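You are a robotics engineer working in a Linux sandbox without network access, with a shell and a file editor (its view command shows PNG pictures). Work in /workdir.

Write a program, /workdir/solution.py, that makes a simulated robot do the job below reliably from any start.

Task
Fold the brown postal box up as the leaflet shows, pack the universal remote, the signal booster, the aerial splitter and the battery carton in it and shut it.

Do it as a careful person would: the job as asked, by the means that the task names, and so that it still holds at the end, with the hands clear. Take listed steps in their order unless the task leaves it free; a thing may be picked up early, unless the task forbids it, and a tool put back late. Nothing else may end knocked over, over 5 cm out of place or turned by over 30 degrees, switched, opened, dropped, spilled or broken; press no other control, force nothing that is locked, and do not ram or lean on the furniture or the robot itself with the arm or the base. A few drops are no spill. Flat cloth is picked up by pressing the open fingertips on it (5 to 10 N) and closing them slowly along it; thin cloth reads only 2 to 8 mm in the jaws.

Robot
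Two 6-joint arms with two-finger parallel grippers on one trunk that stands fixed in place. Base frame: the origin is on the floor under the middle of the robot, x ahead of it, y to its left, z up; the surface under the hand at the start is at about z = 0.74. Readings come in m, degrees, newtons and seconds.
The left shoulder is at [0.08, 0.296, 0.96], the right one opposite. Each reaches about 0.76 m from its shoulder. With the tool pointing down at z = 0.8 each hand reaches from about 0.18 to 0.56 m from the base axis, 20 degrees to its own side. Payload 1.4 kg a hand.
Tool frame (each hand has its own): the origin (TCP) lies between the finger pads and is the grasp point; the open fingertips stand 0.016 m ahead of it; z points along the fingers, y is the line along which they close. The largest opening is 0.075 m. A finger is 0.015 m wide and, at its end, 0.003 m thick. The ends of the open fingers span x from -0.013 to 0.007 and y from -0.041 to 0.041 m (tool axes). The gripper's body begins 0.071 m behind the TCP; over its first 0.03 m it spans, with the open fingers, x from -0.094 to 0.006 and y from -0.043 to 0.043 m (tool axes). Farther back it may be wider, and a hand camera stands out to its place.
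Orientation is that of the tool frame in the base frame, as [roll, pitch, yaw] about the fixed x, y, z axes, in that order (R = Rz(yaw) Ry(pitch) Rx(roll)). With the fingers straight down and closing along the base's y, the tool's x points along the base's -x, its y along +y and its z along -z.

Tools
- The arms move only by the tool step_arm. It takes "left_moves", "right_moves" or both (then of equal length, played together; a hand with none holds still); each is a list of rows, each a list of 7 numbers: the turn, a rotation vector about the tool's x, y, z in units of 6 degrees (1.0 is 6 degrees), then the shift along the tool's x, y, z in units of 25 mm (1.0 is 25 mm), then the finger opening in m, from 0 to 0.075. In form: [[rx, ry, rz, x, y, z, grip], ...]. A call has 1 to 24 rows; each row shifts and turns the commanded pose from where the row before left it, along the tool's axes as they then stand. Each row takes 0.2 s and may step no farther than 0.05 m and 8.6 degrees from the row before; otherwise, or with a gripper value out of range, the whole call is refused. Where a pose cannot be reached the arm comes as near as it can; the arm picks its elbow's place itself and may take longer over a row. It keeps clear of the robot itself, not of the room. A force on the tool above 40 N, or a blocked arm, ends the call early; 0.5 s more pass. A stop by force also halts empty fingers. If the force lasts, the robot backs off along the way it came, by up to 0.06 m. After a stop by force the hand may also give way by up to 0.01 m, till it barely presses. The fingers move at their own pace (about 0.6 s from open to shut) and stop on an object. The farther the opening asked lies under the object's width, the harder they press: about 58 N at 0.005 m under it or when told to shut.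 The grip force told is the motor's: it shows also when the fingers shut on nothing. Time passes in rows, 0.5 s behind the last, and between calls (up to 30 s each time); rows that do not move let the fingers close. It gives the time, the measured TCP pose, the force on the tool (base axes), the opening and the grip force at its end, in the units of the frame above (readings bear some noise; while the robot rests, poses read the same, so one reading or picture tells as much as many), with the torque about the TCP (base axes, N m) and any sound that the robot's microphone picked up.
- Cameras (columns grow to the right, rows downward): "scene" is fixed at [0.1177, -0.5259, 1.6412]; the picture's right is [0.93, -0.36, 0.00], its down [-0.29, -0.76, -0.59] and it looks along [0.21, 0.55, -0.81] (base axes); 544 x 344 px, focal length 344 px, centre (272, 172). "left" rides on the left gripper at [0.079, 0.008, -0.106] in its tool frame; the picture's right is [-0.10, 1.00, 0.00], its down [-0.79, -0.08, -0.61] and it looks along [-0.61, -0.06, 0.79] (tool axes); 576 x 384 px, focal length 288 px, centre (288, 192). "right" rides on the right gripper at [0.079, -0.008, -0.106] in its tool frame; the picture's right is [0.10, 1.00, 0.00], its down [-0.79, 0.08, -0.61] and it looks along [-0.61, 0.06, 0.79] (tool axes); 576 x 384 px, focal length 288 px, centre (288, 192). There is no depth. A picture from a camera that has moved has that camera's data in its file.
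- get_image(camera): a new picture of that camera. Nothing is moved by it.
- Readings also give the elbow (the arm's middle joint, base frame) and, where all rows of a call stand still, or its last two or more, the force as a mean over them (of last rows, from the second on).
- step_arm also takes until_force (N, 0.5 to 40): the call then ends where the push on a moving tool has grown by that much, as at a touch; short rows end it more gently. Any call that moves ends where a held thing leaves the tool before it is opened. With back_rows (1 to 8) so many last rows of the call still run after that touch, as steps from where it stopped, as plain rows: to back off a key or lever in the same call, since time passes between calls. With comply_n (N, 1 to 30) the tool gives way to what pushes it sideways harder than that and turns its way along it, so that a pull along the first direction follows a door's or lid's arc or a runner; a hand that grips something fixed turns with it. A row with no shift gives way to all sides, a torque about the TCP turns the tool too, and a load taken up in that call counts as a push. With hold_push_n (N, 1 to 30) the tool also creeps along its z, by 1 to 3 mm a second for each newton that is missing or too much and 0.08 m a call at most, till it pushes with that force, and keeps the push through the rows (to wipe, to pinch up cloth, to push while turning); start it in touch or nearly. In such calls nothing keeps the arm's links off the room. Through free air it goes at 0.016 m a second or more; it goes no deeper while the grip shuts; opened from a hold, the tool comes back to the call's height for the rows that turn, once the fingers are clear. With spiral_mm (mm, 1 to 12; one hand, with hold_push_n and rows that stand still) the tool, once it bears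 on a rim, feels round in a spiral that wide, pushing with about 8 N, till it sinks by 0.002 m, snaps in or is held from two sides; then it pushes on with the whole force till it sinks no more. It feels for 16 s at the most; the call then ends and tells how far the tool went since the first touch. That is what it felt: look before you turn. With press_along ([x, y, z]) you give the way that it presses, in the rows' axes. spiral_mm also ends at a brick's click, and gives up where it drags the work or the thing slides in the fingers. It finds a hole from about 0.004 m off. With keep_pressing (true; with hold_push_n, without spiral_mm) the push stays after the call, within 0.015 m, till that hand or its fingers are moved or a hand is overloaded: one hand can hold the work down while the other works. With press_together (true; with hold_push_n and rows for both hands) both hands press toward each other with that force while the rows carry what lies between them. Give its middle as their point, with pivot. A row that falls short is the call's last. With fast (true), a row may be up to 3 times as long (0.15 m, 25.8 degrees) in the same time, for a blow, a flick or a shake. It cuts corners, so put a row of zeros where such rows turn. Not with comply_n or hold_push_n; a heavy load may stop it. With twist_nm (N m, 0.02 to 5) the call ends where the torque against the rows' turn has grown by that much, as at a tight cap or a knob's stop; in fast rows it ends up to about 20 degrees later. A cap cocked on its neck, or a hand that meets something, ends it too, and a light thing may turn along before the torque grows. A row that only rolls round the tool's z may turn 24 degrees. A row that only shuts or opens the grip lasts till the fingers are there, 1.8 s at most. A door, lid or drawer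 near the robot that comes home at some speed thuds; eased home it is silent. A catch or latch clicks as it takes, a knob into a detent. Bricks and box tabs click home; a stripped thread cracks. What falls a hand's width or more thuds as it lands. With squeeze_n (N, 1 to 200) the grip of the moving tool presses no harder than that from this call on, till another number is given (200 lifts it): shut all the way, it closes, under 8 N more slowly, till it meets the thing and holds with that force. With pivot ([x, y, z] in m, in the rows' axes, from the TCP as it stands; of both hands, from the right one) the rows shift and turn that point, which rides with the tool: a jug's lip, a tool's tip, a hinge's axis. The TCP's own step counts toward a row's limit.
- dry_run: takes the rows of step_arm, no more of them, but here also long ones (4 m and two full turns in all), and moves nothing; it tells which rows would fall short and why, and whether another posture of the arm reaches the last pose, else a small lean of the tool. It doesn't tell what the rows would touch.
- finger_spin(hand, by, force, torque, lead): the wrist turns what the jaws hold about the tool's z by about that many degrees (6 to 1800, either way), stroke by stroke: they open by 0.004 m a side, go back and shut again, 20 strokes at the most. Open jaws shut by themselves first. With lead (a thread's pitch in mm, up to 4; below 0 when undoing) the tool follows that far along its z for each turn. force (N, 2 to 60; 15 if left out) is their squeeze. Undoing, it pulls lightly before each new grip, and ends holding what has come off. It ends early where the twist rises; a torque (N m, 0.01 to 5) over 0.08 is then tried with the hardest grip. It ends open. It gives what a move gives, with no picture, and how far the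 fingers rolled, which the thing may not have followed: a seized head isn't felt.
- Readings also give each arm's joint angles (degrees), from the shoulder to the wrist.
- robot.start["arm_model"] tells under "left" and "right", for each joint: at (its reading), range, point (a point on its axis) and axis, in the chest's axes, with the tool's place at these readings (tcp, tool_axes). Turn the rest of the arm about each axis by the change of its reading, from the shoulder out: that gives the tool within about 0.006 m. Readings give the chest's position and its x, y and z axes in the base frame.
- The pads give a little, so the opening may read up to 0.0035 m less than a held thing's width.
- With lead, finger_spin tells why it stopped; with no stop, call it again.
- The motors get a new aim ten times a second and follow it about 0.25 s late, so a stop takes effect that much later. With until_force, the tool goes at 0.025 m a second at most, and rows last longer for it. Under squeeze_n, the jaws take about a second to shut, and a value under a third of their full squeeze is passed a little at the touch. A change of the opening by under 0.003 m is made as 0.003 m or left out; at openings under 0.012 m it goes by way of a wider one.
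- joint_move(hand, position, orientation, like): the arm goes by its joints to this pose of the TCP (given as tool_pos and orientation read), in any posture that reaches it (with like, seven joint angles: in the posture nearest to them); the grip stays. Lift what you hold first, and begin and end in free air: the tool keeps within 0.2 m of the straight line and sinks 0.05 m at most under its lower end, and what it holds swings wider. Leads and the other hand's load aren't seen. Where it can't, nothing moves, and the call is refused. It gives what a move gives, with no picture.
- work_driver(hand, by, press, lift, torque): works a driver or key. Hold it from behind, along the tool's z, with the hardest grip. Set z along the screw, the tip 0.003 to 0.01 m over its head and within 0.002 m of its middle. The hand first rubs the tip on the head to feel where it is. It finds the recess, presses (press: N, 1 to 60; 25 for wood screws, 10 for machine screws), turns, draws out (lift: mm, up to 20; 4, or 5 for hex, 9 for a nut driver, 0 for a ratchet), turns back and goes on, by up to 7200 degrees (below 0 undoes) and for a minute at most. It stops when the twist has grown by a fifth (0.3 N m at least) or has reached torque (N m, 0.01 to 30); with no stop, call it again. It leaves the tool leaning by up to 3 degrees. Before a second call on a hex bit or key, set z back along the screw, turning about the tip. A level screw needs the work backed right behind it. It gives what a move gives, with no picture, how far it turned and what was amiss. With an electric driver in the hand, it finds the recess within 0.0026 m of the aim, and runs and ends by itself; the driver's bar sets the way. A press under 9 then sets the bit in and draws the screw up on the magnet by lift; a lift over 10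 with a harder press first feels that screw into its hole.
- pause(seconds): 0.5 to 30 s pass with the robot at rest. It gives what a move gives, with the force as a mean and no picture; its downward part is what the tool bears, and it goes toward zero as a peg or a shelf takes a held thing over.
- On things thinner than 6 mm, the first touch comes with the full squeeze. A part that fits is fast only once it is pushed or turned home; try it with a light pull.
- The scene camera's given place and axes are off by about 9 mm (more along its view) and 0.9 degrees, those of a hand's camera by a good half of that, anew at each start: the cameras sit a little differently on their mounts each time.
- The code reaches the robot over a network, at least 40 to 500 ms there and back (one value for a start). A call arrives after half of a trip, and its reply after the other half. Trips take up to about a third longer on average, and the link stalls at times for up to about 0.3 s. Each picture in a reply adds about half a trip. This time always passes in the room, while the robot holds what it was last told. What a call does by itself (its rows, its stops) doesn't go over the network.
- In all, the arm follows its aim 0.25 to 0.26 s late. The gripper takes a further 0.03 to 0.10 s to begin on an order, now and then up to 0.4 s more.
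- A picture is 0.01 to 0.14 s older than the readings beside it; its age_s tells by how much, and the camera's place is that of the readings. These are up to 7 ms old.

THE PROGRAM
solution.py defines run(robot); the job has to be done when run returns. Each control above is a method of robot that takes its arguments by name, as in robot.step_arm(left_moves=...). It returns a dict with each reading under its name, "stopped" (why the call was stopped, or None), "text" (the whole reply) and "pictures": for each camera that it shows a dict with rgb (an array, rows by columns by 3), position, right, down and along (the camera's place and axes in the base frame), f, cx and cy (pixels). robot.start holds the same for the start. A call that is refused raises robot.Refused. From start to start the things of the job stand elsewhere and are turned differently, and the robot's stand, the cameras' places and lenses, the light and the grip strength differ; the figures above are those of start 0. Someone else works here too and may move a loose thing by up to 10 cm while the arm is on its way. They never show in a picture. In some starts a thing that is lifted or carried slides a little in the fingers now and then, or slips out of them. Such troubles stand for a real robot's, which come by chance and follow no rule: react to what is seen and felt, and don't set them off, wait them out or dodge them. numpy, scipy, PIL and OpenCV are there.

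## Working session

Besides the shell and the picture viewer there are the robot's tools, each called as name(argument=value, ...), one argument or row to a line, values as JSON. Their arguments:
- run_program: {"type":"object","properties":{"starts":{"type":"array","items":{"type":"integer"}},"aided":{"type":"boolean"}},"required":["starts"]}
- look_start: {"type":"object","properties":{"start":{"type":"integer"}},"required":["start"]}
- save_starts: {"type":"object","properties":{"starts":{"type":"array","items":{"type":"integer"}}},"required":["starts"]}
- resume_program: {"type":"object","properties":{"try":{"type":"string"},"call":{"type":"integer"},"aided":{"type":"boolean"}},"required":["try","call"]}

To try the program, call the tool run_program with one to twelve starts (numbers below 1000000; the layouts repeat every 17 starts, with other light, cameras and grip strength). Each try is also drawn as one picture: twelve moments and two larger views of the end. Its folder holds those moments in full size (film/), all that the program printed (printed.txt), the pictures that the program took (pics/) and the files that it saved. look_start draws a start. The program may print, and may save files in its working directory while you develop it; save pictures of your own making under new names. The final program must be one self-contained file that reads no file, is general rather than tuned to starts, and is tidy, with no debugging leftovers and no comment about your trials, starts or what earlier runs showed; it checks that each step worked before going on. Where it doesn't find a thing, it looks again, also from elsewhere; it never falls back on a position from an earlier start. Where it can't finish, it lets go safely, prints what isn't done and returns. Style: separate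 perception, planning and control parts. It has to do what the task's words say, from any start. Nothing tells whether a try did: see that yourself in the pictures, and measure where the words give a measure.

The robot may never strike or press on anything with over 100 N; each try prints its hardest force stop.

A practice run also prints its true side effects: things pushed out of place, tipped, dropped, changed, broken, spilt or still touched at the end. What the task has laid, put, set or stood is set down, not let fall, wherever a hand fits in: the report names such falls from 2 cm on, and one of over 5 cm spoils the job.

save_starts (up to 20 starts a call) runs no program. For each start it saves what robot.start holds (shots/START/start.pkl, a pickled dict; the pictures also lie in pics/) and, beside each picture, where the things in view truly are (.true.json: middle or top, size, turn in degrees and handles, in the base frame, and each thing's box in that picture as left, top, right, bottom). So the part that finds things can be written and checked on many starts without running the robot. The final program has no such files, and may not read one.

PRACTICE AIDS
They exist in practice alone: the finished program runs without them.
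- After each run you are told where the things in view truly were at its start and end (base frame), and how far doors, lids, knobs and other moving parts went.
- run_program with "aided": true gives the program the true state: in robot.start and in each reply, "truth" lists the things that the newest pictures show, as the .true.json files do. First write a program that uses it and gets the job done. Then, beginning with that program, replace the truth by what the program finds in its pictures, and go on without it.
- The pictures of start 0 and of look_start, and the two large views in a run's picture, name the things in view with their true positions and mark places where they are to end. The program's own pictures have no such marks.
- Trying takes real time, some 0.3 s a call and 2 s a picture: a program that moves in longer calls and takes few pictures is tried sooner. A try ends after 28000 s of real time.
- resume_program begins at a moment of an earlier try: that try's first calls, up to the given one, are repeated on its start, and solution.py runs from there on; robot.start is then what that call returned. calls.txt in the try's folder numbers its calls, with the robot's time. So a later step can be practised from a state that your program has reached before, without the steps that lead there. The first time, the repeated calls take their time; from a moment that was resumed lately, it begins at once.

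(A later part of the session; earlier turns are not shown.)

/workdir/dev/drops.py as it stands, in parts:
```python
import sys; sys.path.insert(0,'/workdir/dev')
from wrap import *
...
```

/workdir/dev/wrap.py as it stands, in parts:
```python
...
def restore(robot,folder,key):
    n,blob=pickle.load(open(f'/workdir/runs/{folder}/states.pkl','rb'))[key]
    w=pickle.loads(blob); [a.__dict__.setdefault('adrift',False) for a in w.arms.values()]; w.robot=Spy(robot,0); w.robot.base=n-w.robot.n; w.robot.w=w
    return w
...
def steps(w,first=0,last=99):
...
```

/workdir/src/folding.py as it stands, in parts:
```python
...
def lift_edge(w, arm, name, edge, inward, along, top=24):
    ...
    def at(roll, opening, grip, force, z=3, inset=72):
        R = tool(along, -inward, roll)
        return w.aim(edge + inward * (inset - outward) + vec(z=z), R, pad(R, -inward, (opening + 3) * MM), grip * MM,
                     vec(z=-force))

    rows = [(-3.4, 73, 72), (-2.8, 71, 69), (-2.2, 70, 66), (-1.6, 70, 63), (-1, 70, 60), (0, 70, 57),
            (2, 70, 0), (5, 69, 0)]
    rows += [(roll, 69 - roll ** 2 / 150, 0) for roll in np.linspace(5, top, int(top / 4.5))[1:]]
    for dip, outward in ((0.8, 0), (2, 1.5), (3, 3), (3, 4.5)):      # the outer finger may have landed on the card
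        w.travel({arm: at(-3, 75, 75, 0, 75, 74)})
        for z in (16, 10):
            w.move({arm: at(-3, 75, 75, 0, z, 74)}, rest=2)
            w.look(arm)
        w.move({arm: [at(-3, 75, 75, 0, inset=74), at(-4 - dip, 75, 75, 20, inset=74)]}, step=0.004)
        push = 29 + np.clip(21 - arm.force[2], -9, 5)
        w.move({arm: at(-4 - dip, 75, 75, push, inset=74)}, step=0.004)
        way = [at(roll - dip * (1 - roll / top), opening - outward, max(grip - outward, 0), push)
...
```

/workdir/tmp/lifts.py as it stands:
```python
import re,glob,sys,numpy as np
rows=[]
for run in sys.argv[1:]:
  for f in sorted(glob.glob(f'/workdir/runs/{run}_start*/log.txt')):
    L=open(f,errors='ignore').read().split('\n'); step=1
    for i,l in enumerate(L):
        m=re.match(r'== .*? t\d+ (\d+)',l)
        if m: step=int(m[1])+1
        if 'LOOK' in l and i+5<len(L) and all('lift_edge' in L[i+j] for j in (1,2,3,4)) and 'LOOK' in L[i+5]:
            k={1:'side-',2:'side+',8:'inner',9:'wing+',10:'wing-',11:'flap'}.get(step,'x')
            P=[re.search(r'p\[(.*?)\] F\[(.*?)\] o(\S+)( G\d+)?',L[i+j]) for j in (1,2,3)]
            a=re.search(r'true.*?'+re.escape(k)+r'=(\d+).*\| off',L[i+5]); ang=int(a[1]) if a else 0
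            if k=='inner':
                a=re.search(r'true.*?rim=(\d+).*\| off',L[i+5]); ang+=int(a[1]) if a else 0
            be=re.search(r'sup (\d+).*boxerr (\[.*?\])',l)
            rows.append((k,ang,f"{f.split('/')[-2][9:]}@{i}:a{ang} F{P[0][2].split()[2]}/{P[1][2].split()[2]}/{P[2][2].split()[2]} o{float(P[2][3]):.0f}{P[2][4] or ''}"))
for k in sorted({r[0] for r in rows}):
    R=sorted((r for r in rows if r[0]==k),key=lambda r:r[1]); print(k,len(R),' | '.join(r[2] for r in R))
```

```bash
cd /workdir && cat src/job.py && sed -n 200,578p src/folding.py
```

```text
from folding import *

# ======================================================================================================================
# The job
# ======================================================================================================================

ATTEMPTS = 5


def settle(w, *places):
    """Clears the way through these places and slides the box to the first of them."""
    zone = swept_zone([w.box, *places])
    for name in in_the_way(w, zone):
        set_aside(w, name, zone)
        stand_by(w, *w.arms.values())
    bring_box(w, places[0])


def far_side(w):
    settle(w, w.far_place, w.near_place)
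    raise_side(w, -1)


def at_near_place(step, *arguments):
    def run_there(w):
        settle(w, w.near_place)
        step(w, *arguments)
    return run_there


def side_states(s):
    return [{named('side', s): side, named('front ear', s): ear, named('back ear', s): ear}
            for side, ear in ((0, 0), (12, 0), (30, 0), (55, 0), (84, -33))]


def ear_states(s, end):
    return [{named('side', s): 84, ear_name(s, end): angle} for angle in (-33, 0, 25, 55, 88)]


def panel_states(name):
    return [{name: angle} for angle in (0, 12, 35, 62, 92)]


# What is done, how, and the states in which a mishap may leave the folds.
STEPS = [('looking the table over', survey, None),
         ('raising the far side', far_side, side_states(-1)),
         ('raising the near side', at_near_place(raise_side, 1), side_states(1)),
         *(('folding an ear in', at_near_place(fold_ear, s, end), ear_states(s, end))
           for end in (-1, 1) for s in (-1, 1)),
         ('squaring the sides', at_near_place(square_sides), [{'side+': 82, 'side-': 82}]),
         ('folding and locking the front wall', at_near_place(fold_front), FRONT_STATES),
         ("folding the lid's near wing", at_near_place(fold_wing, 1), panel_states('wing+')),
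         ("folding the lid's far wing", at_near_place(fold_wing, -1), panel_states('wing-')),
         ("folding the lid's flap", at_near_place(fold_flap), panel_states('flap')),
         *((f'packing the {name}', partial(pack, name=name), [{}]) for name in THINGS),
         ('shutting the lid', at_near_place(shut_lid), LID_STATES)]


def free_hands(w):
    """Puts back what a hand still holds and takes both hands clear of the work."""
    if w.carrying and holds(w):
        set_down(w, w.places[w.carrying])
    w.carrying = None
    w.withdraw()
    w.rise(*w.arms.values(), height=0.16)
    stand_by(w, *w.arms.values())


def carry_out(w, text, step, states):
    """Does a step, after a mishap once more from a fresh look. Returns whether it is done."""
    for attempt in range(ATTEMPTS):
        try:
            if attempt and states:
                find_box_again(w, states)
            step(w)
            return True
        except (Trouble, w.robot.Refused) as trouble:
            print(f'{text}: {trouble}')
        for _ in range(3):
            try:
                free_hands(w)
                break
            except (Trouble, w.robot.Refused) as trouble:
                print(f'freeing the hands: {trouble}')
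    return False


def run(robot):
    w = Workplace(robot)
    for k, step in enumerate(STEPS):
        if not carry_out(w, *step):
            print('Not done:', '; '.join(text for text, _, _ in STEPS[k:]))
            return
    print('The box is folded, packed and shut.')


def fold_ear(w, s, end, top=160):
    """Sweeps an ear round into the box with the outer finger's pad; the inner finger passes wide of its end."""
    name, side = ear_name(s, end), named('side', s)
    arm, spot = (w.front_hand, vec(20, 60)) if end < 0 else (w.lid_hand, vec(22, -32))

    def at(angle, up=0.0, push=0.0):
        lean = np.interp(angle, [50, 150], [5, -14])
        lean += np.interp(angle, [30, 70, 110, 150], [0, 1, 1, 0]) * (90 - w.folds[side])
        R = rot(EY, s * lean) @ tool(end * EY, -end * EY, 38)
        opening = np.interp(angle, [-30, 10], [0.065, 0.042])
        point = pad(R, vec(-s), opening)
        touch = (s * 116, end * np.interp(angle, [10, 60, 110, 150], [122, 117, 117, 121]))
        place, normal = against(name, {**w.folds, name: angle}, touch, R, point)
        return w.aim(place + vec(z=up), R, point, opening, normal * push)

    def measure():
        w.travel({arm: at(95, 70)}, rest=2)
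        shot = w.look(arm, [{name: angle} for angle in (88, 45, 10, -33)])
        w.expect({name: find_fold(shot, inv(w.box) @ shot.camera, w.folds, name, np.arange(-44, 125, 3))}, 3)

    def sweep():
        first = max(w.folds[name] - 25, -55)
        angles = np.r_[np.arange(first + 15, 100, 14), np.linspace(100, top, 6)]
        w.travel({arm: at(first, 60)}, rest=2)
        w.look(arm)
        way = [at(first)] + [at(a, push=np.interp(a, [-40, 0, 160], [0, 1.5, 3])) for a in angles]
        w.move({arm: way}, step=0.015, rest=3)
        w.move({arm: [at(top - back, up) for back, up in ((15, 5), (35, 12), (55, 25), (65, 70))]}, step=0.02)
        w.expect({side: w.folds[side] - 4, name: 10}, 5)

    w.rise(arm)
    w.travel({arm: w.aim(vec(0, end * 170, 120), tool(end * EY, -end * EY, 20))})
    with Hold(w, w.other(arm), spot):
        if w.folds[name] > 0:
            measure()
        for _ in range(3):
            if w.folds[name] <= 72:
                sweep()
                measure()
        w.rise(arm)
    if w.folds[name] <= 72:
        raise Trouble(f'the {name} does not stay in')


def square_side(w, arm, s):
    """Nudges a side, which the ears have drawn outward, upright again."""
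    R = tool(EY, -EY, 30)

    def at(x, z, push=0.0):
        return w.aim(vec(s * x, 25, z), R, pad(R, vec(-s), 0.04), 0.04, vec(-s * push))

    w.move({arm: [at(122, 85), at(122, 33)]})
    w.move({arm: [at(108, 33), at(101, 33, 3)]}, step=0.008, rest=3)
    w.move({arm: [at(118, 33), at(118, 85)]})
    w.expect({named('side', s): 88}, 4)


def square_sides(w):
    arm = w.lid_hand
    view = w.aim(vec(0, 90, 170), tool(EY), grip=OPEN)
    w.travel({arm: view})
    with Hold(w, w.front_hand, vec(22, -30)):
        todo = (1, -1)
        for _ in range(3):
            for s in todo:
                square_side(w, arm, s)
            w.travel({arm: view}, rest=2)
            w.look(arm)
            todo = [s for s in (1, -1) if w.folds[named('side', s)] < 84]
            if not todo:
                return
    raise Trouble('the sides lean outward')


FRONT_STATES = [dict(front=front, rim=rim, inner=inner) for front, rim, inner in (
    (0, 0, 0), (0, 5, 9), (25, 8, 12), (45, 15, 20), (50, 40, 15), (52, 51, 64), (70, 60, 80), (89, 90, 89))]


def at_front(w, y, z, tilt, opening, force=(0, 0, 0), grip=None, x=12):
    """The front hand with the end of its inner finger at y, z."""
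    R = tool(EX, EY, tilt)
    return w.aim(vec(x, y, z), R, pad(R, -EY, opening * MM), opening * MM if grip is None else grip, force)


def scoop_front(w, arm, opening):
    """Gets a fingertip under the front wall's free end and raises the wall, opening the jaws. Returns the way back."""
    def rising(angle, back=0.0, up=0.0, push=0.0):
        T = panel_poses({**w.folds, 'front': angle})['inner']
        _, y, z = apply(T, vec(0, -162 + 4 * (opening > 0), -6) * MM) / MM
        tilt, wide = np.interp(angle, [30, 90], [35, 44 if opening else 22]), np.interp(angle, [45, 88], [0, opening])
        return at_front(w, y - back, max(z, 2) + up, tilt, wide, T[:3, 2] * push)

    start = max(w.folds['front'] - 10, 0)
    w.move({arm: [rising(start, 42, 50), rising(start, 38, 6)]}, rest=2)
    w.look(arm)
    way = [rising(start, 33), rising(start, 13)] + [rising(a, push=2.5) for a in np.linspace(start + 10, 88, 9)]
    w.move({arm: way}, step=0.015, rest=1)
    return [rising(70), rising(50), rising(32, 10), rising(32, 15, 60)]


def crease_rim(w, arm):
    """Takes the inner wall and the rim between the pads and turns them together, so that the rim's own crease gives."""
    def at(rim, back=0.0, grip=0.0):
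        poses = panel_poses({**w.folds, 'front': 47, 'rim': rim})
        return w.aim(apply(poses['rim'], vec(12, -132.5 - back, 1.5) * MM) / MM, tool(EX, EY, 43 - rim), grip=grip,
                     force=-poses['front'][:3, 2] * np.interp(rim, [10, 40], [0, 3]))

    w.move({arm: at(10, 72, 0.05)}, rest=2)
    w.expect({'front': 41, 'rim': w.folds['rim'] + 2, 'inner': w.folds['inner'] + 3}, 4)
    w.look(arm)
    w.move({arm: [at(10, 10, 0.05), at(10, 0, 0.03), at(10, 0, 0.016)]}, step=0.015, rest=1)
    w.move({arm: at(10)}, rest=3)
    w.move({arm: [at(rim) for rim in np.linspace(16, 64, 9)]}, rest=3)
    w.move({arm: [at(45), at(30), at(30, 0, 0.04)]}, rest=2)
    w.move({arm: at(30, 75, 0.04)})
    w.expect({'front': 40, 'rim': 28, 'inner': 9}, 5)


def roll_front(w, arm):
    """Raises the front wall and, with the outer finger against it, rolls its upper part over the ears."""
    def rolling(angle, outer):
        (c, s), off = cos_sin(angle), np.interp(angle, [0, 90], [5, 1.5])
        y, z = -79 + 29 * s - off * c, 53 + 29 * c + off * s
        span = y - outer, z - 37
        return at_front(w, y, z, heading(span), np.hypot(*span), vec(0, c, -s) * 5 + vec(y=2))

    if w.folds['rim'] < 20:
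        w.move({arm: scoop_front(w, arm, 0)})
        crease_rim(w, arm)
    scoop_front(w, arm, 56)
    rows = ((30, -108), (45, -96), (60, -88), (75, -86), (86, -86))
    w.move({arm: [rolling(*row) for row in rows if row[0] > w.folds['rim'] + w.folds['inner'] - 5]}, step=0.006, rest=1)


def right_front(w, arm):
    """Pushes a front wall that is rolled over, but has sprung outward, upright between the open fingers."""
    def at(angle, up=0.0, push=0.0):
        (c, s), (across, rise) = cos_sin(angle), 75 * np.array(cos_sin(36))
        return at_front(w, -81.7 - 34 * c - 3 * s + across, 34 * s + rise + up, 36, 75, vec(y=push))

    start = max(w.folds['front'] - 22, 15)
    w.move({arm: [at(start, 50), at(start)]}, rest=2)
    way = [at(a, 0, 4) for a in np.linspace(start + 15, 90, 6)] + [at_front(w, -46, 66, 32, 47, (0, 2, -2))]
    w.move({arm: way}, step=0.01, rest=1)


def tuck_front(w, arm):
    """Folds the inner wall down between the fingers."""
    at = partial(at_front, w)
    w.move({arm: [at(-46, 50, 22, 44, (0, 0, -5)), at(-46, 40, 16, 40, (0, 0, -5))]}, step=0.004, rest=1)
    if arm.force[2] > 18:
        raise Trouble('the inner wall does not fold down')
    w.move({arm: [at(-46, 25, 8, 38, (0, 0, -4)), at(-47, 10, 0, 36, (0, 0, -2))]}, step=0.005, rest=2)
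    w.move({arm: [at(-55, 10, 0, 28), at(-61, 10, 0, 22)]}, step=0.003, rest=2)


def around_wall(w, wall, z, opening, push=0.0, grip=None, x=12):
    """The front hand's fingers on both sides of the double wall, whose middle is at y = wall."""
    return at_front(w, wall + opening / 2, z, 0, opening, (0, 0, -push), grip, x)


def feel_wall(w, arm, wall):
    """Clamps the double wall for a moment and returns where its middle is."""
    w.move({arm: around_wall(w, wall, 11, 9.8, grip=0)}, step=0.003, rest=5)
    if not 0.005 < arm.opening < 0.012:
        raise Trouble('the double wall is not between the fingers')
    wall = apply(inv(w.box), apply(arm.pose(), TIP))[1] / MM
    let_go(w, arm, 0.017)
    return wall


def force_tabs(w, arm, hold, wall):
    """For stiff creases: the jaws only guide the double wall while the other hand bears on its top."""
    around, top = partial(around_wall, w, wall, x=-45), Hold(w, hold.arm, vec(70, wall - 6, 51), tilt=73, push=19)
    between = w.aim(vec(50, 0, 75), tool(EX, -EY, 50))
    w.move({arm: around(16, 17)}, step=0.01, rest=2)
    hold.ease()
    w.move({hold.arm: [between, top.at(30)]}, rest=2)
    top.press()
    for opening, push in ((10.5, 23), (10.5, 27), (14, 27), (9, 27), (9, 31)):
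        if w.clicks < 2:
            w.move({arm: around(14, opening), hold.arm: top.at(2, push)}, step=0.005, rest=6)
    top.ease()
    w.move({hold.arm: [top.at(30), between]})
    hold.press()
    let_go(w, arm, 0.022)
    if w.clicks < 2:
        raise Trouble('the tabs of the front wall do not click home')


def lock_front(w, arm, hold):
    """Strokes the double wall's tabs down into their slots and presses them home from above."""
    def on_top(z, push=0.0):
        return w.aim(vec(12, wall + 4.5, z), tool(unit(EX + EY)), grip=0, force=vec(z=-push))

    wall = feel_wall(w, arm, -78.3)
    around = partial(around_wall, w, wall)
    w.move({arm: around(18, 17)}, rest=1)
    w.move({arm: around(18, 9.8, grip=0)}, rest=7, squeeze_n=14)
    w.move({arm: around(9, 9.8, 20, grip=0)}, step=0.003, rest=3)
    w.move({arm: around(11, 9.8, grip=0)}, rest=1)
    let_go(w, arm, 0.022 if w.clicks >= 2 else 0.017)
    if w.clicks < 2:
        force_tabs(w, arm, hold, wall)
        w.move({arm: around(11, 22)}, step=0.015, rest=2)
        wall = feel_wall(w, arm, wall)
    w.move({arm: [around_wall(w, wall, z, 22) for z in (12, 72)]}, step=0.015, rest=2)
    w.move({arm: on_top(68)}, rest=2)
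    w.move({arm: [on_top(54), on_top(52, 12), on_top(52, 25)]}, step=0.004, rest=3)
    w.move({arm: [on_top(54), on_top(72)]}, rest=1)
    w.rise(arm)


def front_is_locked(w):
    return w.clicks >= 2 and w.folds['front'] > 80 and w.folds['rim'] + w.folds['inner'] > 165


def fold_front(w):
    arm = w.front_hand
    if front_is_locked(w):
        return
    w.clicks = 0
    w.travel({w.lid_hand: w.aim(vec(20, 150, 110), tool(EX, -EY, 32), grip=0)})
    if w.folds['front'] + w.folds['rim'] + w.folds['inner'] <= 6:
        lift_edge(w, arm, 'inner', vec(18, -185.3), EY, EX, top=33)
    w.travel({arm: at_front(w, -190, 45 + 90 * cos_sin(w.folds['front'])[1], 30, 0)})
    with Hold(w, w.lid_hand, vec(20, 15)) as hold:
        (roll_front if w.folds['rim'] + w.folds['inner'] < 80 else right_front)(w, arm)
        tuck_front(w, arm)
        lock_front(w, arm, hold)
    w.expect(dict.fromkeys(('side+', 'side-', 'front ear+', 'front ear-'), 89), 2)
    w.expect(FRONT_STATES[-1], 3)
    stand_by(w, w.lid_hand)
    look_over(w, arm, -20, FRONT_STATES[-4:])
    if not front_is_locked(w):
        raise Trouble('the tabs of the front wall are not home')


def fold_lid_panel(w, panel, attempts, expected, least):
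    if w.doubts[panel.name] and panel.measure(expected) > least:      # an earlier attempt has left it up
        return
    w.travel({w.front_hand: w.aim(vec(15, 60, 130), tool(EX, EY, 32), grip=0)})
    panel.start()
    panel.ready()
    with Hold(w, w.front_hand, vec(15, 150)):
        for attempt in attempts:
            panel.bend(*attempt)
            if panel.measure(expected) > least:
                return
    raise Trouble(f'the {panel.name} does not stay up')


def fold_wing(w, s):
    wing = Panel(w, named('wing', s), w.lid_hand, vec(s * 96.8, 238), vec(-s), 41.6, EY)
    fold_lid_panel(w, wing, ((165, 11, 10), (168, 14, 18), (172, 18, 24)), 95, 91)


def fold_flap(w):
    """The flap is left short of square: it then presses on the front wall from inside and keeps the lid shut."""
    flap = Panel(w, 'flap', w.lid_hand, vec(15, 283.5), -EY, 41.5, EX)
    fold_lid_panel(w, flap, ((128, 6, 6), (134, 6, 8), (142, 7, 10)), 68, 60)


# ======================================================================================================================
# Steps: shutting the lid
# ======================================================================================================================

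LID_STATES = [dict(back=back, lid=lid, flap=flap) for back, lid, flap in (
    (88, 92, 88), (86, 84, 80), (80, 65, 68), (65, 50, 68), (50, 40, 68), (32, 18, 66), (13, 7, 66), (0, 0, 66))]


def swing_lid(w, arm):
    """Swings the lid up by a wing and back, which leaves it far enough off the table for a finger to get under it."""
    def at(angle, grip, up=0):
        back = np.interp(angle, [0, 20, 50, 90], [0, 13, 32, 54])
        wing = panel_poses({**w.folds, 'back': back, 'lid': angle - back})['wing+']
        return w.aim(apply(wing, vec(116, 228, 1.5) * MM) / MM + vec(z=up), tool(EY, -EY, 34 - angle), grip=grip)

    w.travel({arm: at(0, 0.04, 50)}, rest=2)
    w.look(arm)
    w.move({arm: [at(0, 0.04), at(0, 0)]}, rest=4)
    w.move({arm: [at(a, 0) for a in np.linspace(6, 52, 8)]}, step=0.025, rest=3)
    w.move({arm: [at(a, 0) for a in np.linspace(52, 20, 5)] + [at(20, 0.04)]}, step=0.025, rest=3)
    w.move({arm: at(20, 0.04, 90)}, rest=1)
    w.expect({'back': 13, 'lid': 7}, 4)
    w.expect({'wing+': w.folds['wing+'] - 3}, 4)


def sweep_lid(w, arm):
    """Gets under the lid and sweeps it over: the back wall comes upright and the lid hangs over the box."""
    R = tool(EX, -EY, 45)

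    def under(back, lid, spot):
        place, normal = against('lid', {**w.folds, 'back': back, 'lid': lid}, (0, spot), R, TIP)
        return w.aim(place, R, grip=0, force=normal)

    rows = [(13, 7, 262), (22, 13, 262), (32, 18, 262), (43, 24, 260), (56, 28, 255), (68, 28, 235), (78, 30, 215),
            (85, 37, 212), (88, 47, 212), (88, 58, 212)]
    way = [under(*row) for row in rows if row[0] + row[1] > min(w.folds['back'] + w.folds['lid'] - 35, 90)]
    w.travel({arm: w.aim(vec(0, 318, 140), R, grip=0)}, rest=1)
    if len(way) == len(rows):
        way = [w.aim(vec(0, 312, 40), R), w.aim(vec(0, 305, 7), R), w.aim(vec(0, 275, 6), R)] + way
    w.move({arm: way}, step=0.025, rest=1)
    w.expect({'back': 89}, 2)
    w.expect({'lid': 55}, 5)


def astride(w, lid, flap, lever=28, push=(0, 0), up=0.0):
    """One finger's end on the lid and the other's on the flap, for these fold angles."""
    poses = panel_poses({**w.folds, 'back': 88.5, 'lid': lid, 'flap': flap})
    upper, lower = (apply(poses[name], vec(0, y) * MM) / MM + vec(z=up)
                    for name, y in (('lid', 263.5), ('flap', 283.5 + lever)))
    span = upper - lower
    R = tool(EX, EY, heading(span[1:]))
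    return w.aim(upper - span / 2, R, grip=np.linalg.norm(span) * MM, force=(0, push[0], -push[1]))


def steady_lid(w, arm):
    """Sets one finger on the lid, which the other hand holds half shut, and the other in front of the flap."""
    w.look(arm)
    way = [astride(w, 55, 60, 38, up=25)] + [astride(w, lid, 60, 33, (0, 1)) for lid in (56, 61, 66)]
    w.move({arm: way}, step=0.01, rest=2)
    w.expect({'lid': 66}, 4)


def behind_box(w, y, z, push=0.0):
    return w.aim(vec(0, y, z), tool(EX, -EY, 22), force=vec(z=-push))


def back_box(w, arm):
    """Stands a finger on the table behind the back wall, so that the box cannot slide away."""
    at, off_lid = partial(behind_box, w), shifted(arm.pose(), w.box[:3, :3] @ vec(0, 0.08, 0.02))
    w.move({arm: [Aim(off_lid), at(135, 70), at(116, 22)]}, rest=2)
    w.look(arm)
    w.move({arm: [at(95, 7), at(80, 5), at(80, 0), at(80, 0, 20)]}, step=0.008, rest=1)


def tuck_flap(w, arm):
    """Bends the flap in, lowers it behind the front wall, lets it go and presses the lid home."""
    at = partial(astride, w)
    bending = ((68, 0), (78, 1), (88, 2.5), (98, 4), (108, 5), (120, 6))
    lowering = ((70, 120, 28, (6, 1.5)), (74, 118, 27, (6, 1.5)), (78, 116, 25, (6, 2)), (80.5, 112, 21, (6, 3)),
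                (83, 106, 16, (6, 4)))
    releasing = ((83.5, 75, 18, (2, 4)), (84, 45, 26, (0, 4)), (85, 20, 36, (0, 4)))
    w.move({arm: [at(66, flap, 28, (push, 1)) for flap, push in bending]}, step=0.006, rest=3)
    for rows in (lowering, releasing):
        w.move({arm: [at(*row) for row in rows]}, step=0.008, rest=2)
    w.move({arm: [at(lid, 20, 38, (0, 4)) for lid in (88, 92)]}, step=0.006, rest=4)
    w.move({arm: [at(92, 20, 38, up=up) for up in (5, 30, 90)]}, step=0.015)


def shut_lid(w):
    front, back = w.front_hand, w.lid_hand
    stand_by(w, back)
    rim = Hold(w, front, vec(0, -79.5, 49), tilt=42, push=14)
    w.travel({front: rim.at(50)}, rest=2)
    w.look(front)
    rim.press()
    if w.folds['back'] + w.folds['lid'] < 16:
        swing_lid(w, back)
    sweep_lid(w, back)
    upright = tool(EX, EY, 25)
    w.move({front: [rim.at(3), w.aim(rim.spot + vec(0, -15, 12), rim.R), w.aim(vec(0, -125, 100), upright),
                    w.aim(vec(0, -110, 165), upright, grip=0.05)]}, step=0.025, rest=2)
    steady_lid(w, front)
    back_box(w, back)
    tuck_flap(w, front)
    w.move({back: [behind_box(w, y, z) for y, z in ((80, 0), (100, 12), (150, 110))]}, step=0.02)
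    check_lid(w)


def check_lid(w):
    stand_by(w, *w.arms.values())
    w.expect(LID_STATES[0], 6)
    look_over(w, w.lid_hand, 40, LID_STATES)
    if w.folds['back'] < 80 or w.folds['back'] + w.folds['lid'] < 175:
        raise Trouble('the lid does not stay shut')
```

```bash
cd /workdir && cat > solution.py <<'E'
import sys; sys.path.insert(0,'/workdir/dev')
from wrap import *
import folding, inspect
def run(robot):
    src=inspect.getsource(folding.lift_edge).replace('((0.8, 0), (2, 1.5), (3, 3), (3, 4.5))','((3, 4.5), (3, 3), (2, 1.5), (0.8, 0))')
    exec(src,folding.__dict__)
    w=restore(robot,'085_start79',9); W[0]=w; job.ATTEMPTS=2
    steps(w,9,11)
E
```

```text
(no output)
```

resume_program(
  try="085_start79",
  call=244,
  aided=true,
)

```text
start 79: the program ran to its end; ended at 624 s after 137 calls; force stops 0; side effects: none; picture: runs/099_start79/film.png
truly, at the start (base frame, m): brown postal box middle [0.387, -0.045, 0.741], turned 169.0 degrees; universal remote middle [0.417, 0.315, 0.749], turned 64.0 degrees; brown postal box inside top [0.387, -0.047, 0.743], turned 169.0 degrees; signal booster middle [0.233, -0.449, 0.751], turned -36.0 degrees; aerial splitter middle [0.513, -0.398, 0.748], turned 40.0 degrees; battery carton middle [0.239, 0.331, 0.748], turned 75.0 degrees; brown postal box right front ear middle [0.284, 0.084, 0.741], turned to -0.0 degrees (shut 90.0, open 0.0); brown postal box right side middle [0.263, -0.022, 0.741], turned to 0.0 degrees (shut 90.0, open 0.0); brown postal box front wall middle [0.407, 0.059, 0.741], turned to -0.0 degrees (shut 90.0, open 0.0); brown postal box wall top middle [0.412, 0.086, 0.741], turned to -0.0 degrees (shut 90.0, open 0.0); brown postal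 box inner wall middle [0.418, 0.113, 0.741], turned to -0.0 degrees (shut 90.0, open 0.0); brown postal box right back ear middle [0.244, -0.126, 0.741], turned to 0.0 degrees (shut 90.0, open 0.0); brown postal box back wall middle [0.367, -0.15, 0.741], turned to -0.0 degrees (shut 90.0, open 0.0); brown postal box right lid wing middle [0.234, -0.23, 0.741], turned to 0.0 degrees (shut 90.0, open 0.0); brown postal box lid middle [0.348, -0.249, 0.741], turned to 0.0 degrees (shut 90.0, open 0.0); brown postal box left back ear middle [0.491, -0.173, 0.741], turned to 0.0 degrees (shut 90.0, open 0.0)
truly, at the end (base frame, m): brown postal box middle [0.406, 0.026, 0.742], turned 179.0 degrees; universal remote middle [0.417, 0.315, 0.749], turned 64.0 degrees; brown postal box inside top [0.406, 0.024, 0.743], turned 179.0 degrees; aerial splitter middle [0.513, -0.398, 0.748], turned 40.0 degrees; battery carton middle [0.239, 0.331, 0.748], turned 75.0 degrees; brown postal box lid flap middle [0.402, -0.266, 0.76], turned to 68.0 degrees (shut 90.0, open 0.0); brown postal box back wall middle [0.405, -0.081, 0.742], turned to -0.0 degrees (shut 90.0, open 0.0); brown postal box right back ear middle [0.331, -0.053, 0.766], turned to 86.4 degrees (shut 90.0, open 0.0); brown postal box lid middle [0.403, -0.182, 0.741], turned to 0.0 degrees (shut 90.0, open 0.0); brown postal box right lid wing middle [0.309, -0.184, 0.76], turned to 99.2 degrees (shut 90.0, open 0.0); brown postal box left back ear middle [0.479, -0.054, 0.766], turned to 88.2 degrees (shut 90.0, open 0.0); brown postal box left lid wing middle [0.498, -0.186, 0.76], turned to 96.1 degrees (shut 90.0, open 0.0); brown postal box right side middle [0.304, 0.027, 0.766], turned to 89.2 degrees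 (shut 90.0, open 0.0); brown postal box left side middle [0.508, 0.024, 0.766], turned to 89.2 degrees (shut 90.0, open 0.0); brown postal box wall top middle [0.407, 0.104, 0.791], turned to 90.3 degrees (shut 90.0, open 0.0); brown postal box inner wall middle [0.407, 0.1, 0.766], turned to 88.8 degrees (shut 90.0, open 0.0)
truly, parts that move: brown postal box right front ear turns from 90 (shut) to 0 (open) degrees: -0 at the start, -63.3 to 162.5 on the way, 89.6 at the end; brown postal box right side turns from 90 (shut) to 0 (open) degrees: 0 at the start, 0 to 156.3 on the way, 89.2 at the end; brown postal box front wall turns from 90 (shut) to 0 (open) degrees: -0 at the start, -0.1 to 90.5 on the way, 89.4 at the end; brown postal box wall top turns from 90 (shut) to 0 (open) degrees: -0 at the start, -0 to 97.6 on the way, 90.3 at the end; brown postal box inner wall turns from 90 (shut) to 0 (open) degrees: -0 at the start, -0 to 108.5 on the way, 88.8 at the end; brown postal box right back ear turns from 90 (shut) to 0 (open) degrees: 0 at the start, -63.3 to 162.3 on the way, 86.4 at the end; brown postal box back wall turns from 90 (shut) to 0 (open) degrees: -0 at the start, -0.1 to 0.1 on the way, -0 at the end; brown postal box right lid wing turns from 90 (shut) to 0 (open) degrees: 0 at the start, 0 to 171.6 on the way, 99.2 at the end
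OK 11 [] bear+=86 bear-=88 side+=89 rim=90 inner=89 side-=89 front=89 fear+=90 fear-=90 wing+=99 flap=68 wing-=96
```

```bash
cd /workdir && W=190 tmp/lg 099_start79 244 380 2>/dev/null | grep -n -E "lift_edge|LOOK|==" | cut -c1-200 | head -110
```

```text
4: [248] LOOK r sup 78 ag 1 shift [0.5 -0.5 -0.2] dbox [0.2 -1.2] be [-2.8 -2.6] -0.1 | true bear+=86 bear-=88 side+=89 rim=90 inner=89 side-=89 | off {}
6: [250] LOOK r sup 64 ag 1 shift [0.7 -0.2 -0.4] dbox [0.3 -1] be [-2.5 -3.6] 0.0 | true bear+=86 bear-=88 side+=89 rim=90 inner=89 side-=89 | off {}
11: [255] LOOK r sup 86 ag 0 shift [0.1 -0 -0.5] dbox [0.9 1.8] be [-1.5 -0.8] -0.2 | true bear+=86 bear-=88 side+=89 rim=90 inner=89 side-=89 | off {}
14: [258] LOOK r sup 73 ag 1 shift [0 -0.5 0] dbox [-0.6 -1.8] be [-2.2 -2.6] -0.2 | true bear+=86 bear-=88 side+=89 rim=90 inner=89 side-=89 | off {}
16: [260] LOOK r sup 63 ag 1 shift [0.4 -0.2 -0.2] dbox [0.2 -1.1] be [-2 -3.7] -0.1 | true bear+=86 bear-=88 side+=89 rim=90 inner=89 side-=89 | off {}
21: [265] LOOK r sup 87 ag 0 shift [0 -0.1 -0.6] dbox [-0.3 1.9] be [-1.4 -0.8] -0.0 | true wing+=12 bear+=86 bear-=88 side+=89 rim=90 inner=89 side-=89 | off {}
27: [271] LOOK r sup 105 ag 0 shift [0.1 0.1 -0.1] dbox [-0.4 -1.1] be [-1.8 -1.8] -0.0 | true wing+=12 bear+=86 bear-=88 side+=89 side-=89 inner=89 | off {}
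34: [278] LOOK r sup 135 ag 0 shift [0.5 0.5 1.3] dbox [-0.2 -0.5] be [-2.1 -2.3] -0.6 | true bear+=86 bear-=88 wing+=49 side+=89 side-=89 inner=89 | off {}
36: [280] LOOK r sup 137 ag 2 shift [0.6 0.3 0.3] dbox [0.4 1.2] be [-1.7 -1.1] -0.2 | true wing+=49 bear+=86 bear-=88 side+=89 side-=89 inner=89 | off {}
43: [287] LOOK r sup 138 ag 0 shift [0.9 0.2 1.2] dbox [0.7 -0.8] be [-1 -1.9] -0.2 | true bear+=86 wing+=99 bear-=88 side+=89 side-=89 inner=89 | off {}
46:== [289] t484 9 folding the lid's near wing: box(406,17,-89) bear+=86 bear-=88 side+=89 rim=90 inner=89 side-=89 front=89 fear+=90 fear-=90 wing+=99
50: [293] LOOK r sup 115 ag 1 shift [0.4 0.7 1.2] dbox [-0.1 1.9] be [-1.1 0] -0.1 | true bear+=86 bear-=88 side+=89 rim=90 side-=89 inner=89 | off {}
52: [295] LOOK r sup 106 ag 1 shift [0.3 0.4 0.7] dbox [0 0.6] be [-1.1 0.6] -0.0 | true bear+=86 bear-=88 side+=89 rim=90 side-=89 inner=89 | off {}
57: [300] LOOK r sup 73 ag 0 shift [0.3 0.1 0.5] dbox [3.7 -2.3] be [0.6 -0.7] -0.3 | true bear+=86 bear-=88 side+=89 rim=90 side-=89 inner=89 | off {}
60: [303] LOOK r sup 100 ag 0 shift [0.1 0.6 1.1] dbox [-0.7 1.3] be [-0.1 0.6] -0.4 | true bear+=86 bear-=88 side+=89 rim=90 side-=89 inner=89 | off {}
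62: [305] LOOK r sup 111 ag 1 shift [0.1 0.3 0.7] dbox [-0.3 -0.1] be [-0.4 0.5] -0.4 | true bear+=86 bear-=88 side+=89 rim=90 side-=89 inner=89 | off {}
67: [310] LOOK r sup 72 ag 0 shift [0.4 0 0.5] dbox [4.8 -3.2] be [0.4 -0.6] 0.2 | true bear+=86 bear-=88 side+=89 rim=90 side-=89 wing+=99 | off {}
70: [313] LOOK r sup 106 ag 0 shift [0.1 0.3 1] dbox [-0.8 0.8] be [-0.5 0.1] 0.0 | true bear+=86 bear-=88 side+=89 rim=90 side-=89 inner=89 | off {}
72: [315] LOOK r sup 97 ag 1 shift [0.1 0.4 0.8] dbox [-0.4 -0] be [-0.9 0.1] 0.0 | true bear+=86 bear-=88 side+=89 rim=90 side-=89 inner=89 | off {}
77: [320] LOOK r sup 74 ag 0 shift [0.2 0.1 0.6] dbox [1 -0.4] be [1.1 -0.3] 0.1 | true bear+=86 bear-=88 side+=89 rim=90 wing+=99 side-=89 | off {}
80: [323] LOOK r sup 111 ag 1 shift [-0 0.3 0.9] dbox [-0.9 0.6] be [0.2 0.3] -0.1 | true bear+=86 bear-=88 side+=89 rim=90 side-=89 inner=89 | off {}
82: [325] LOOK r sup 102 ag 0 shift [0.3 0.3 0.6] dbox [-0.1 -0.2] be [0.1 0.2] -0.1 | true bear+=86 bear-=88 side+=89 rim=90 side-=89 inner=89 | off {}
87: [330] LOOK r sup 72 ag 0 shift [1.5 -0.9 0.5] dbox [1.7 -1.6] be [-1.2 -0.4] 0.2 | true wing-=16 bear+=86 bear-=88 rim=90 side+=89 side-=89 wing+=99 | off {}
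93: [336] LOOK r sup 133 ag 0 shift [0.1 0.1 0.6] dbox [1 -0.3] be [-0.2 -0.7] 0.0 | true wing-=16 bear+=86 wing+=99 bear-=88 side+=89 side-=89 inner=89 | off {}
100: [343] LOOK r sup 106 ag 0 shift [0.1 0.3 0.2] dbox [-0.4 -0.7] be [-0.6 -1.4] 0.3 | true bear+=86 wing+=99 bear-=88 wing-=96 side+=89 side-=89 inner=89 | off {}
103:== [345] t570 10 folding the lid's far wing: box(397,20,-91) bear+=86 bear-=88 side+=89 rim=90 inner=89 side-=89 front=89 fear+=90 fear-=90 wing+=99 wing-=96
107: [349] LOOK r sup 103 ag 0 shift [-0 0.7 -0.1] dbox [0.3 0.9] be [0.7 0.5] -0.0 | true wing+=99 bear+=86 wing-=96 bear-=88 side+=89 rim=90 side-=89 | off {}
109: [351] LOOK r sup 101 ag 0 shift [-0.1 0.7 -0.1] dbox [-0.1 0.4] be [0.6 0.9] -0.1 | true wing+=99 bear+=86 wing-=96 bear-=88 side+=89 rim=90 side-=89 | off {}
114: [356] LOOK r sup 83 ag 0 shift [0 0.2 -0.3] dbox [2.8 -0.1] be [2.3 -0.3] 0.3 | true wing+=99 wing-=96 bear+=86 bear-=88 side+=89 rim=90 side-=89 | off {}
117: [359] LOOK r sup 100 ag 0 shift [-0.5 0.8 -0.1] dbox [-1.3 0.5] be [1 0.3] 0.1 | true wing+=99 bear+=86 wing-=96 bear-=88 side+=89 rim=90 side-=89 | off {}
119: [361] LOOK r sup 101 ag 0 shift [-0.2 0.7 0.1] dbox [-0.6 0.1] be [0.4 0.4] 0.0 | true wing+=99 bear+=86 wing-=96 bear-=88 side+=89 rim=90 side-=89 | off {}
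124: [366] LOOK r sup 82 ag 0 shift [-0.1 0.1 -0.6] dbox [1.7 -2.7] be [2 0.7] 0.1 | true flap=13 wing+=99 wing-=96 bear+=86 bear-=88 side+=89 rim=90 side-=89 | off {}
130: [372] LOOK r sup 101 ag 0 shift [-0.1 0.3 0.3] dbox [-0.6 -1] be [1.4 -0.3] 0.1 | true flap=13 bear+=86 wing+=99 bear-=88 wing-=96 side+=89 side-=89 inner=89 | off {}
137: [379] LOOK r sup 77 ag 11 shift [-0.6 0.7 0.4] dbox [-0.8 0.5] be [0.6 0.2] 0.1 | true bear+=86 wing+=99 flap=68 bear-=88 wing-=96 side+=89 side-=89 inner=89 | off {}
```

```bash
cd /workdir && grep -E "lift_edge|LOOK" runs/099_start79/log.txt | cut -c1-130 | sed -e 's/start\/lift_edge//' | sed -n 1,100p; python tmp/lifts.py 082 085 | cut -c1-2500
```

```text
  [248] LOOK r sup 78 ag 1 shift [ 0.5 -0.5 -0.2] dbox [ 0.2 -1.2] boxerr [-2.8 -2.6] -0.1 | true bear+=86 bear-=88 side+=89 rim=9
  [250] LOOK r sup 64 ag 1 shift [ 0.7 -0.2 -0.4] dbox [ 0.3 -1. ] boxerr [-2.5 -3.6] 0.0 | true bear+=86 bear-=88 side+=89 rim=90
  [255] LOOK r sup 86 ag 0 shift [ 0.1 -0.  -0.5] dbox [0.9 1.8] boxerr [-1.5 -0.8] -0.2 | true bear+=86 bear-=88 side+=89 rim=90 
  [258] LOOK r sup 73 ag 1 shift [ 0.  -0.5  0. ] dbox [-0.6 -1.8] boxerr [-2.2 -2.6] -0.2 | true bear+=86 bear-=88 side+=89 rim=9
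  [260] LOOK r sup 63 ag 1 shift [ 0.4 -0.2 -0.2] dbox [ 0.2 -1.1] boxerr [-2.  -3.7] -0.1 | true bear+=86 bear-=88 side+=89 rim=9
  [265] LOOK r sup 87 ag 0 shift [ 0.  -0.1 -0.6] dbox [-0.3  1.9] boxerr [-1.4 -0.8] -0.0 | true wing+=12 bear+=86 bear-=88 side+
  [271] LOOK r sup 105 ag 0 shift [ 0.1  0.1 -0.1] dbox [-0.4 -1.1] boxerr [-1.8 -1.8] -0.0 | true wing+=12 bear+=86 bear-=88 side
  [278] LOOK r sup 135 ag 0 shift [0.5 0.5 1.3] dbox [-0.2 -0.5] boxerr [-2.1 -2.3] -0.6 | true bear+=86 bear-=88 wing+=49 side+=8
  [280] LOOK r sup 137 ag 2 shift [0.6 0.3 0.3] dbox [0.4 1.2] boxerr [-1.7 -1.1] -0.2 | true wing+=49 bear+=86 bear-=88 side+=89 
  [287] LOOK r sup 138 ag 0 shift [0.9 0.2 1.2] dbox [ 0.7 -0.8] boxerr [-1.  -1.9] -0.2 | true bear+=86 wing+=99 bear-=88 side+=8
  [293] LOOK r sup 115 ag 1 shift [0.4 0.7 1.2] dbox [-0.1  1.9] boxerr [-1.1  0. ] -0.1 | true bear+=86 bear-=88 side+=89 rim=90 
  [295] LOOK r sup 106 ag 1 shift [0.3 0.4 0.7] dbox [0.  0.6] boxerr [-1.1  0.6] -0.0 | true bear+=86 bear-=88 side+=89 rim=90 si
  [300] LOOK r sup 73 ag 0 shift [0.3 0.1 0.5] dbox [ 3.7 -2.3] boxerr [ 0.6 -0.7] -0.3 | true bear+=86 bear-=88 side+=89 rim=90 s
  [303] LOOK r sup 100 ag 0 shift [0.1 0.6 1.1] dbox [-0.7  1.3] boxerr [-0.1  0.6] -0.4 | true bear+=86 bear-=88 side+=89 rim=90 
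  [305] LOOK r sup 111 ag 1 shift [0.1 0.3 0.7] dbox [-0.3 -0.1] boxerr [-0.4  0.5] -0.4 | true bear+=86 bear-=88 side+=89 rim=90 
  [310] LOOK r sup 72 ag 0 shift [0.4 0.  0.5] dbox [ 4.8 -3.2] boxerr [ 0.4 -0.6] 0.2 | true bear+=86 bear-=88 side+=89 rim=90 si
  [313] LOOK r sup 106 ag 0 shift [0.1 0.3 1. ] dbox [-0.8  0.8] boxerr [-0.5  0.1] 0.0 | true bear+=86 bear-=88 side+=89 rim=90 s
  [315] LOOK r sup 97 ag 1 shift [0.1 0.4 0.8] dbox [-0.4 -0. ] boxerr [-0.9  0.1] 0.0 | true bear+=86 bear-=88 side+=89 rim=90 si
  [320] LOOK r sup 74 ag 0 shift [0.2 0.1 0.6] dbox [ 1.  -0.4] boxerr [ 1.1 -0.3] 0.1 | true bear+=86 bear-=88 side+=89 rim=90 wi
  [323] LOOK r sup 111 ag 1 shift [-0.   0.3  0.9] dbox [-0.9  0.6] boxerr [0.2 0.3] -0.1 | true bear+=86 bear-=88 side+=89 rim=90
  [325] LOOK r sup 102 ag 0 shift [0.3 0.3 0.6] dbox [-0.1 -0.2] boxerr [0.1 0.2] -0.1 | true bear+=86 bear-=88 side+=89 rim=90 si
  [330] LOOK r sup 72 ag 0 shift [ 1.5 -0.9  0.5] dbox [ 1.7 -1.6] boxerr [-1.2 -0.4] 0.2 | true wing-=16 bear+=86 bear-=88 rim=90
  [336] LOOK r sup 133 ag 0 shift [0.1 0.1 0.6] dbox [ 1.  -0.3] boxerr [-0.2 -0.7] 0.0 | true wing-=16 bear+=86 wing+=99 bear-=88
  [343] LOOK r sup 106 ag 0 shift [0.1 0.3 0.2] dbox [-0.4 -0.7] boxerr [-0.6 -1.4] 0.3 | true bear+=86 wing+=99 bear-=88 wing-=96
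  [349] LOOK r sup 103 ag 0 shift [-0.   0.7 -0.1] dbox [0.3 0.9] boxerr [0.7 0.5] -0.0 | true wing+=99 bear+=86 wing-=96 bear-=88
  [351] LOOK r sup 101 ag 0 shift [-0.1  0.7 -0.1] dbox [-0.1  0.4] boxerr [0.6 0.9] -0.1 | true wing+=99 bear+=86 wing-=96 bear-=
  [356] LOOK r sup 83 ag 0 shift [ 0.   0.2 -0.3] dbox [ 2.8 -0.1] boxerr [ 2.3 -0.3] 0.3 | true wing+=99 wing-=96 bear+=86 bear-=
  [359] LOOK r sup 100 ag 0 shift [-0.5  0.8 -0.1] dbox [-1.3  0.5] boxerr [1.  0.3] 0.1 | true wing+=99 bear+=86 wing-=96 bear-=8
  [361] LOOK r sup 101 ag 0 shift [-0.2  0.7  0.1] dbox [-0.6  0.1] boxerr [0.4 0.4] 0.0 | true wing+=99 bear+=86 wing-=96 bear-=8
  [366] LOOK r sup 82 ag 0 shift [-0.1  0.1 -0.6] dbox [ 1.7 -2.7] boxerr [2.  0.7] 0.1 | true flap=13 wing+=99 wing-=96 bear+=86 
  [372] LOOK r sup 101 ag 0 shift [-0.1  0.3  0.3] dbox [-0.6 -1. ] boxerr [ 1.4 -0.3] 0.1 | true flap=13 bear+=86 wing+=99 bear-=
  [379] LOOK r sup 77 ag 11 shift [-0.6  0.7  0.4] dbox [-0.8  0.5] boxerr [0.6 0.2] 0.1 | true bear+=86 wing+=99 flap=68 bear-=88
flap 10 75@365:a6 F21./29./27. o53 | 73@316:a18 F26./29./21. o61 G8 | 74@346:a18 F25./29./23. o57 G8 | 76@345:a18 F24./29./26. o62 G9 | 77@314:a18 F25./28./22. o56 G5 | 78@357:a18 F24./28./25. o62 G9 | 79@291:a18 F25./28./18. o58 G6 | 80@328:a18 F25./28./18. o49 G7 | 81@348:a18 F24./27./26. o62 G8 | 82@335:a18 F24./28./22. o58 G9
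inner 10 75@214:a8 F24./30./23. o58 | 77@191:a9 F27./28./21. o57 G4 | 81@226:a10 F25./30./23. o57 G4 | 74@222:a11 F24./30./20. o53 | 73@206:a12 F27./30./24. o58 G7 | 76@204:a12 F25./28./24. o60 G8 | 79@181:a12 F22./29./18. o33 | 78@243:a14 F21./28./26. o62 G7 | 82@225:a14 F26./27./15. o33 | 80@206:a15 F24./27./21. o51 G6
side+ 11 75@99:a0 F22./29./25. o42 | 74@117:a12 F27./28./14. o40 | 79@76:a12 F24./30./18. o49 | 80@101:a12 F28./29./16. o46 | 76@99:a14 F20./27./28. o64 G11 | 77@85:a14 F20./27./29. o67 G10 | 78@138:a14 F20./28./30. o66 G9 | 82@120:a14 F21./27./29. o68 G12 | 73@101:a16 F21./28./30. o64 G11 | 81@121:a17 F17./28./30. o62 G8 | 75@109:a18 F22./28./28. o66 G7
side- 10 74@81:a11 F22./30./22. o59 G8 | 75@63:a11 F21./30./19. o56 G3 | 81@85:a12 F22./29./20. o42 | 77@49:a13 F23./28./23. o60 G7 | 80@65:a13 F22./30./24. o61 G10 | 73@65:a14 F23./28./25. o63 G9 | 76@63:a14 F23./28./24. o64 G10 | 78@102:a14 F21./29./23. o62 G9 | 79@40:a14 F18./30./26. o62 G9 | 82@66:a14 F22./28./25. o62 G10
wing+ 12 80@265:a6 F29./28./16. o52 | 75@282:a7 F22./24./27. o52 | 74@282:a8 F30./28./13. o42 | 78@303:a16 F30./29./15. o59 G6 | 79@237:a16 F28./27./16. o57 | 73@262:a18 F22./26./24. o62 G9 | 76@291:a18 F23./26./25. o63 G10 | 77@250:a18 F21./26./28. o63 G7 | 81@294:a18 F21./24./29. o64 G10 | 82@281:a19 F23./23./22. o61 G8 | 74@292:a20 F31./30./11. o48 | 75@292:a26 F25./26./18. o55 G4
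wing- 12 75@319:a6 F23./29./21. o39 | 77@277:a8 F23./30./22. o41 | 79@264:a9 F23./29./21. o14 | 82@308:a16 F23./29./16. o43 | 73@289:a17 F22./30./25. o58 G9 | 74@319:a17 F24./30./20. o58 G8 | 76@318:a17 F23./29./20. o59 G9 | 78@330:a17 F20./31./26. o60 G10 | 80@301:a17 F22./31./22. o56 G9 | 81@321:a17 F22./31./21. o57 G7 | 75@329:a21 F22./31./12. o42 G5 | 77@287:a21 F26./29./16. o54 G5
```

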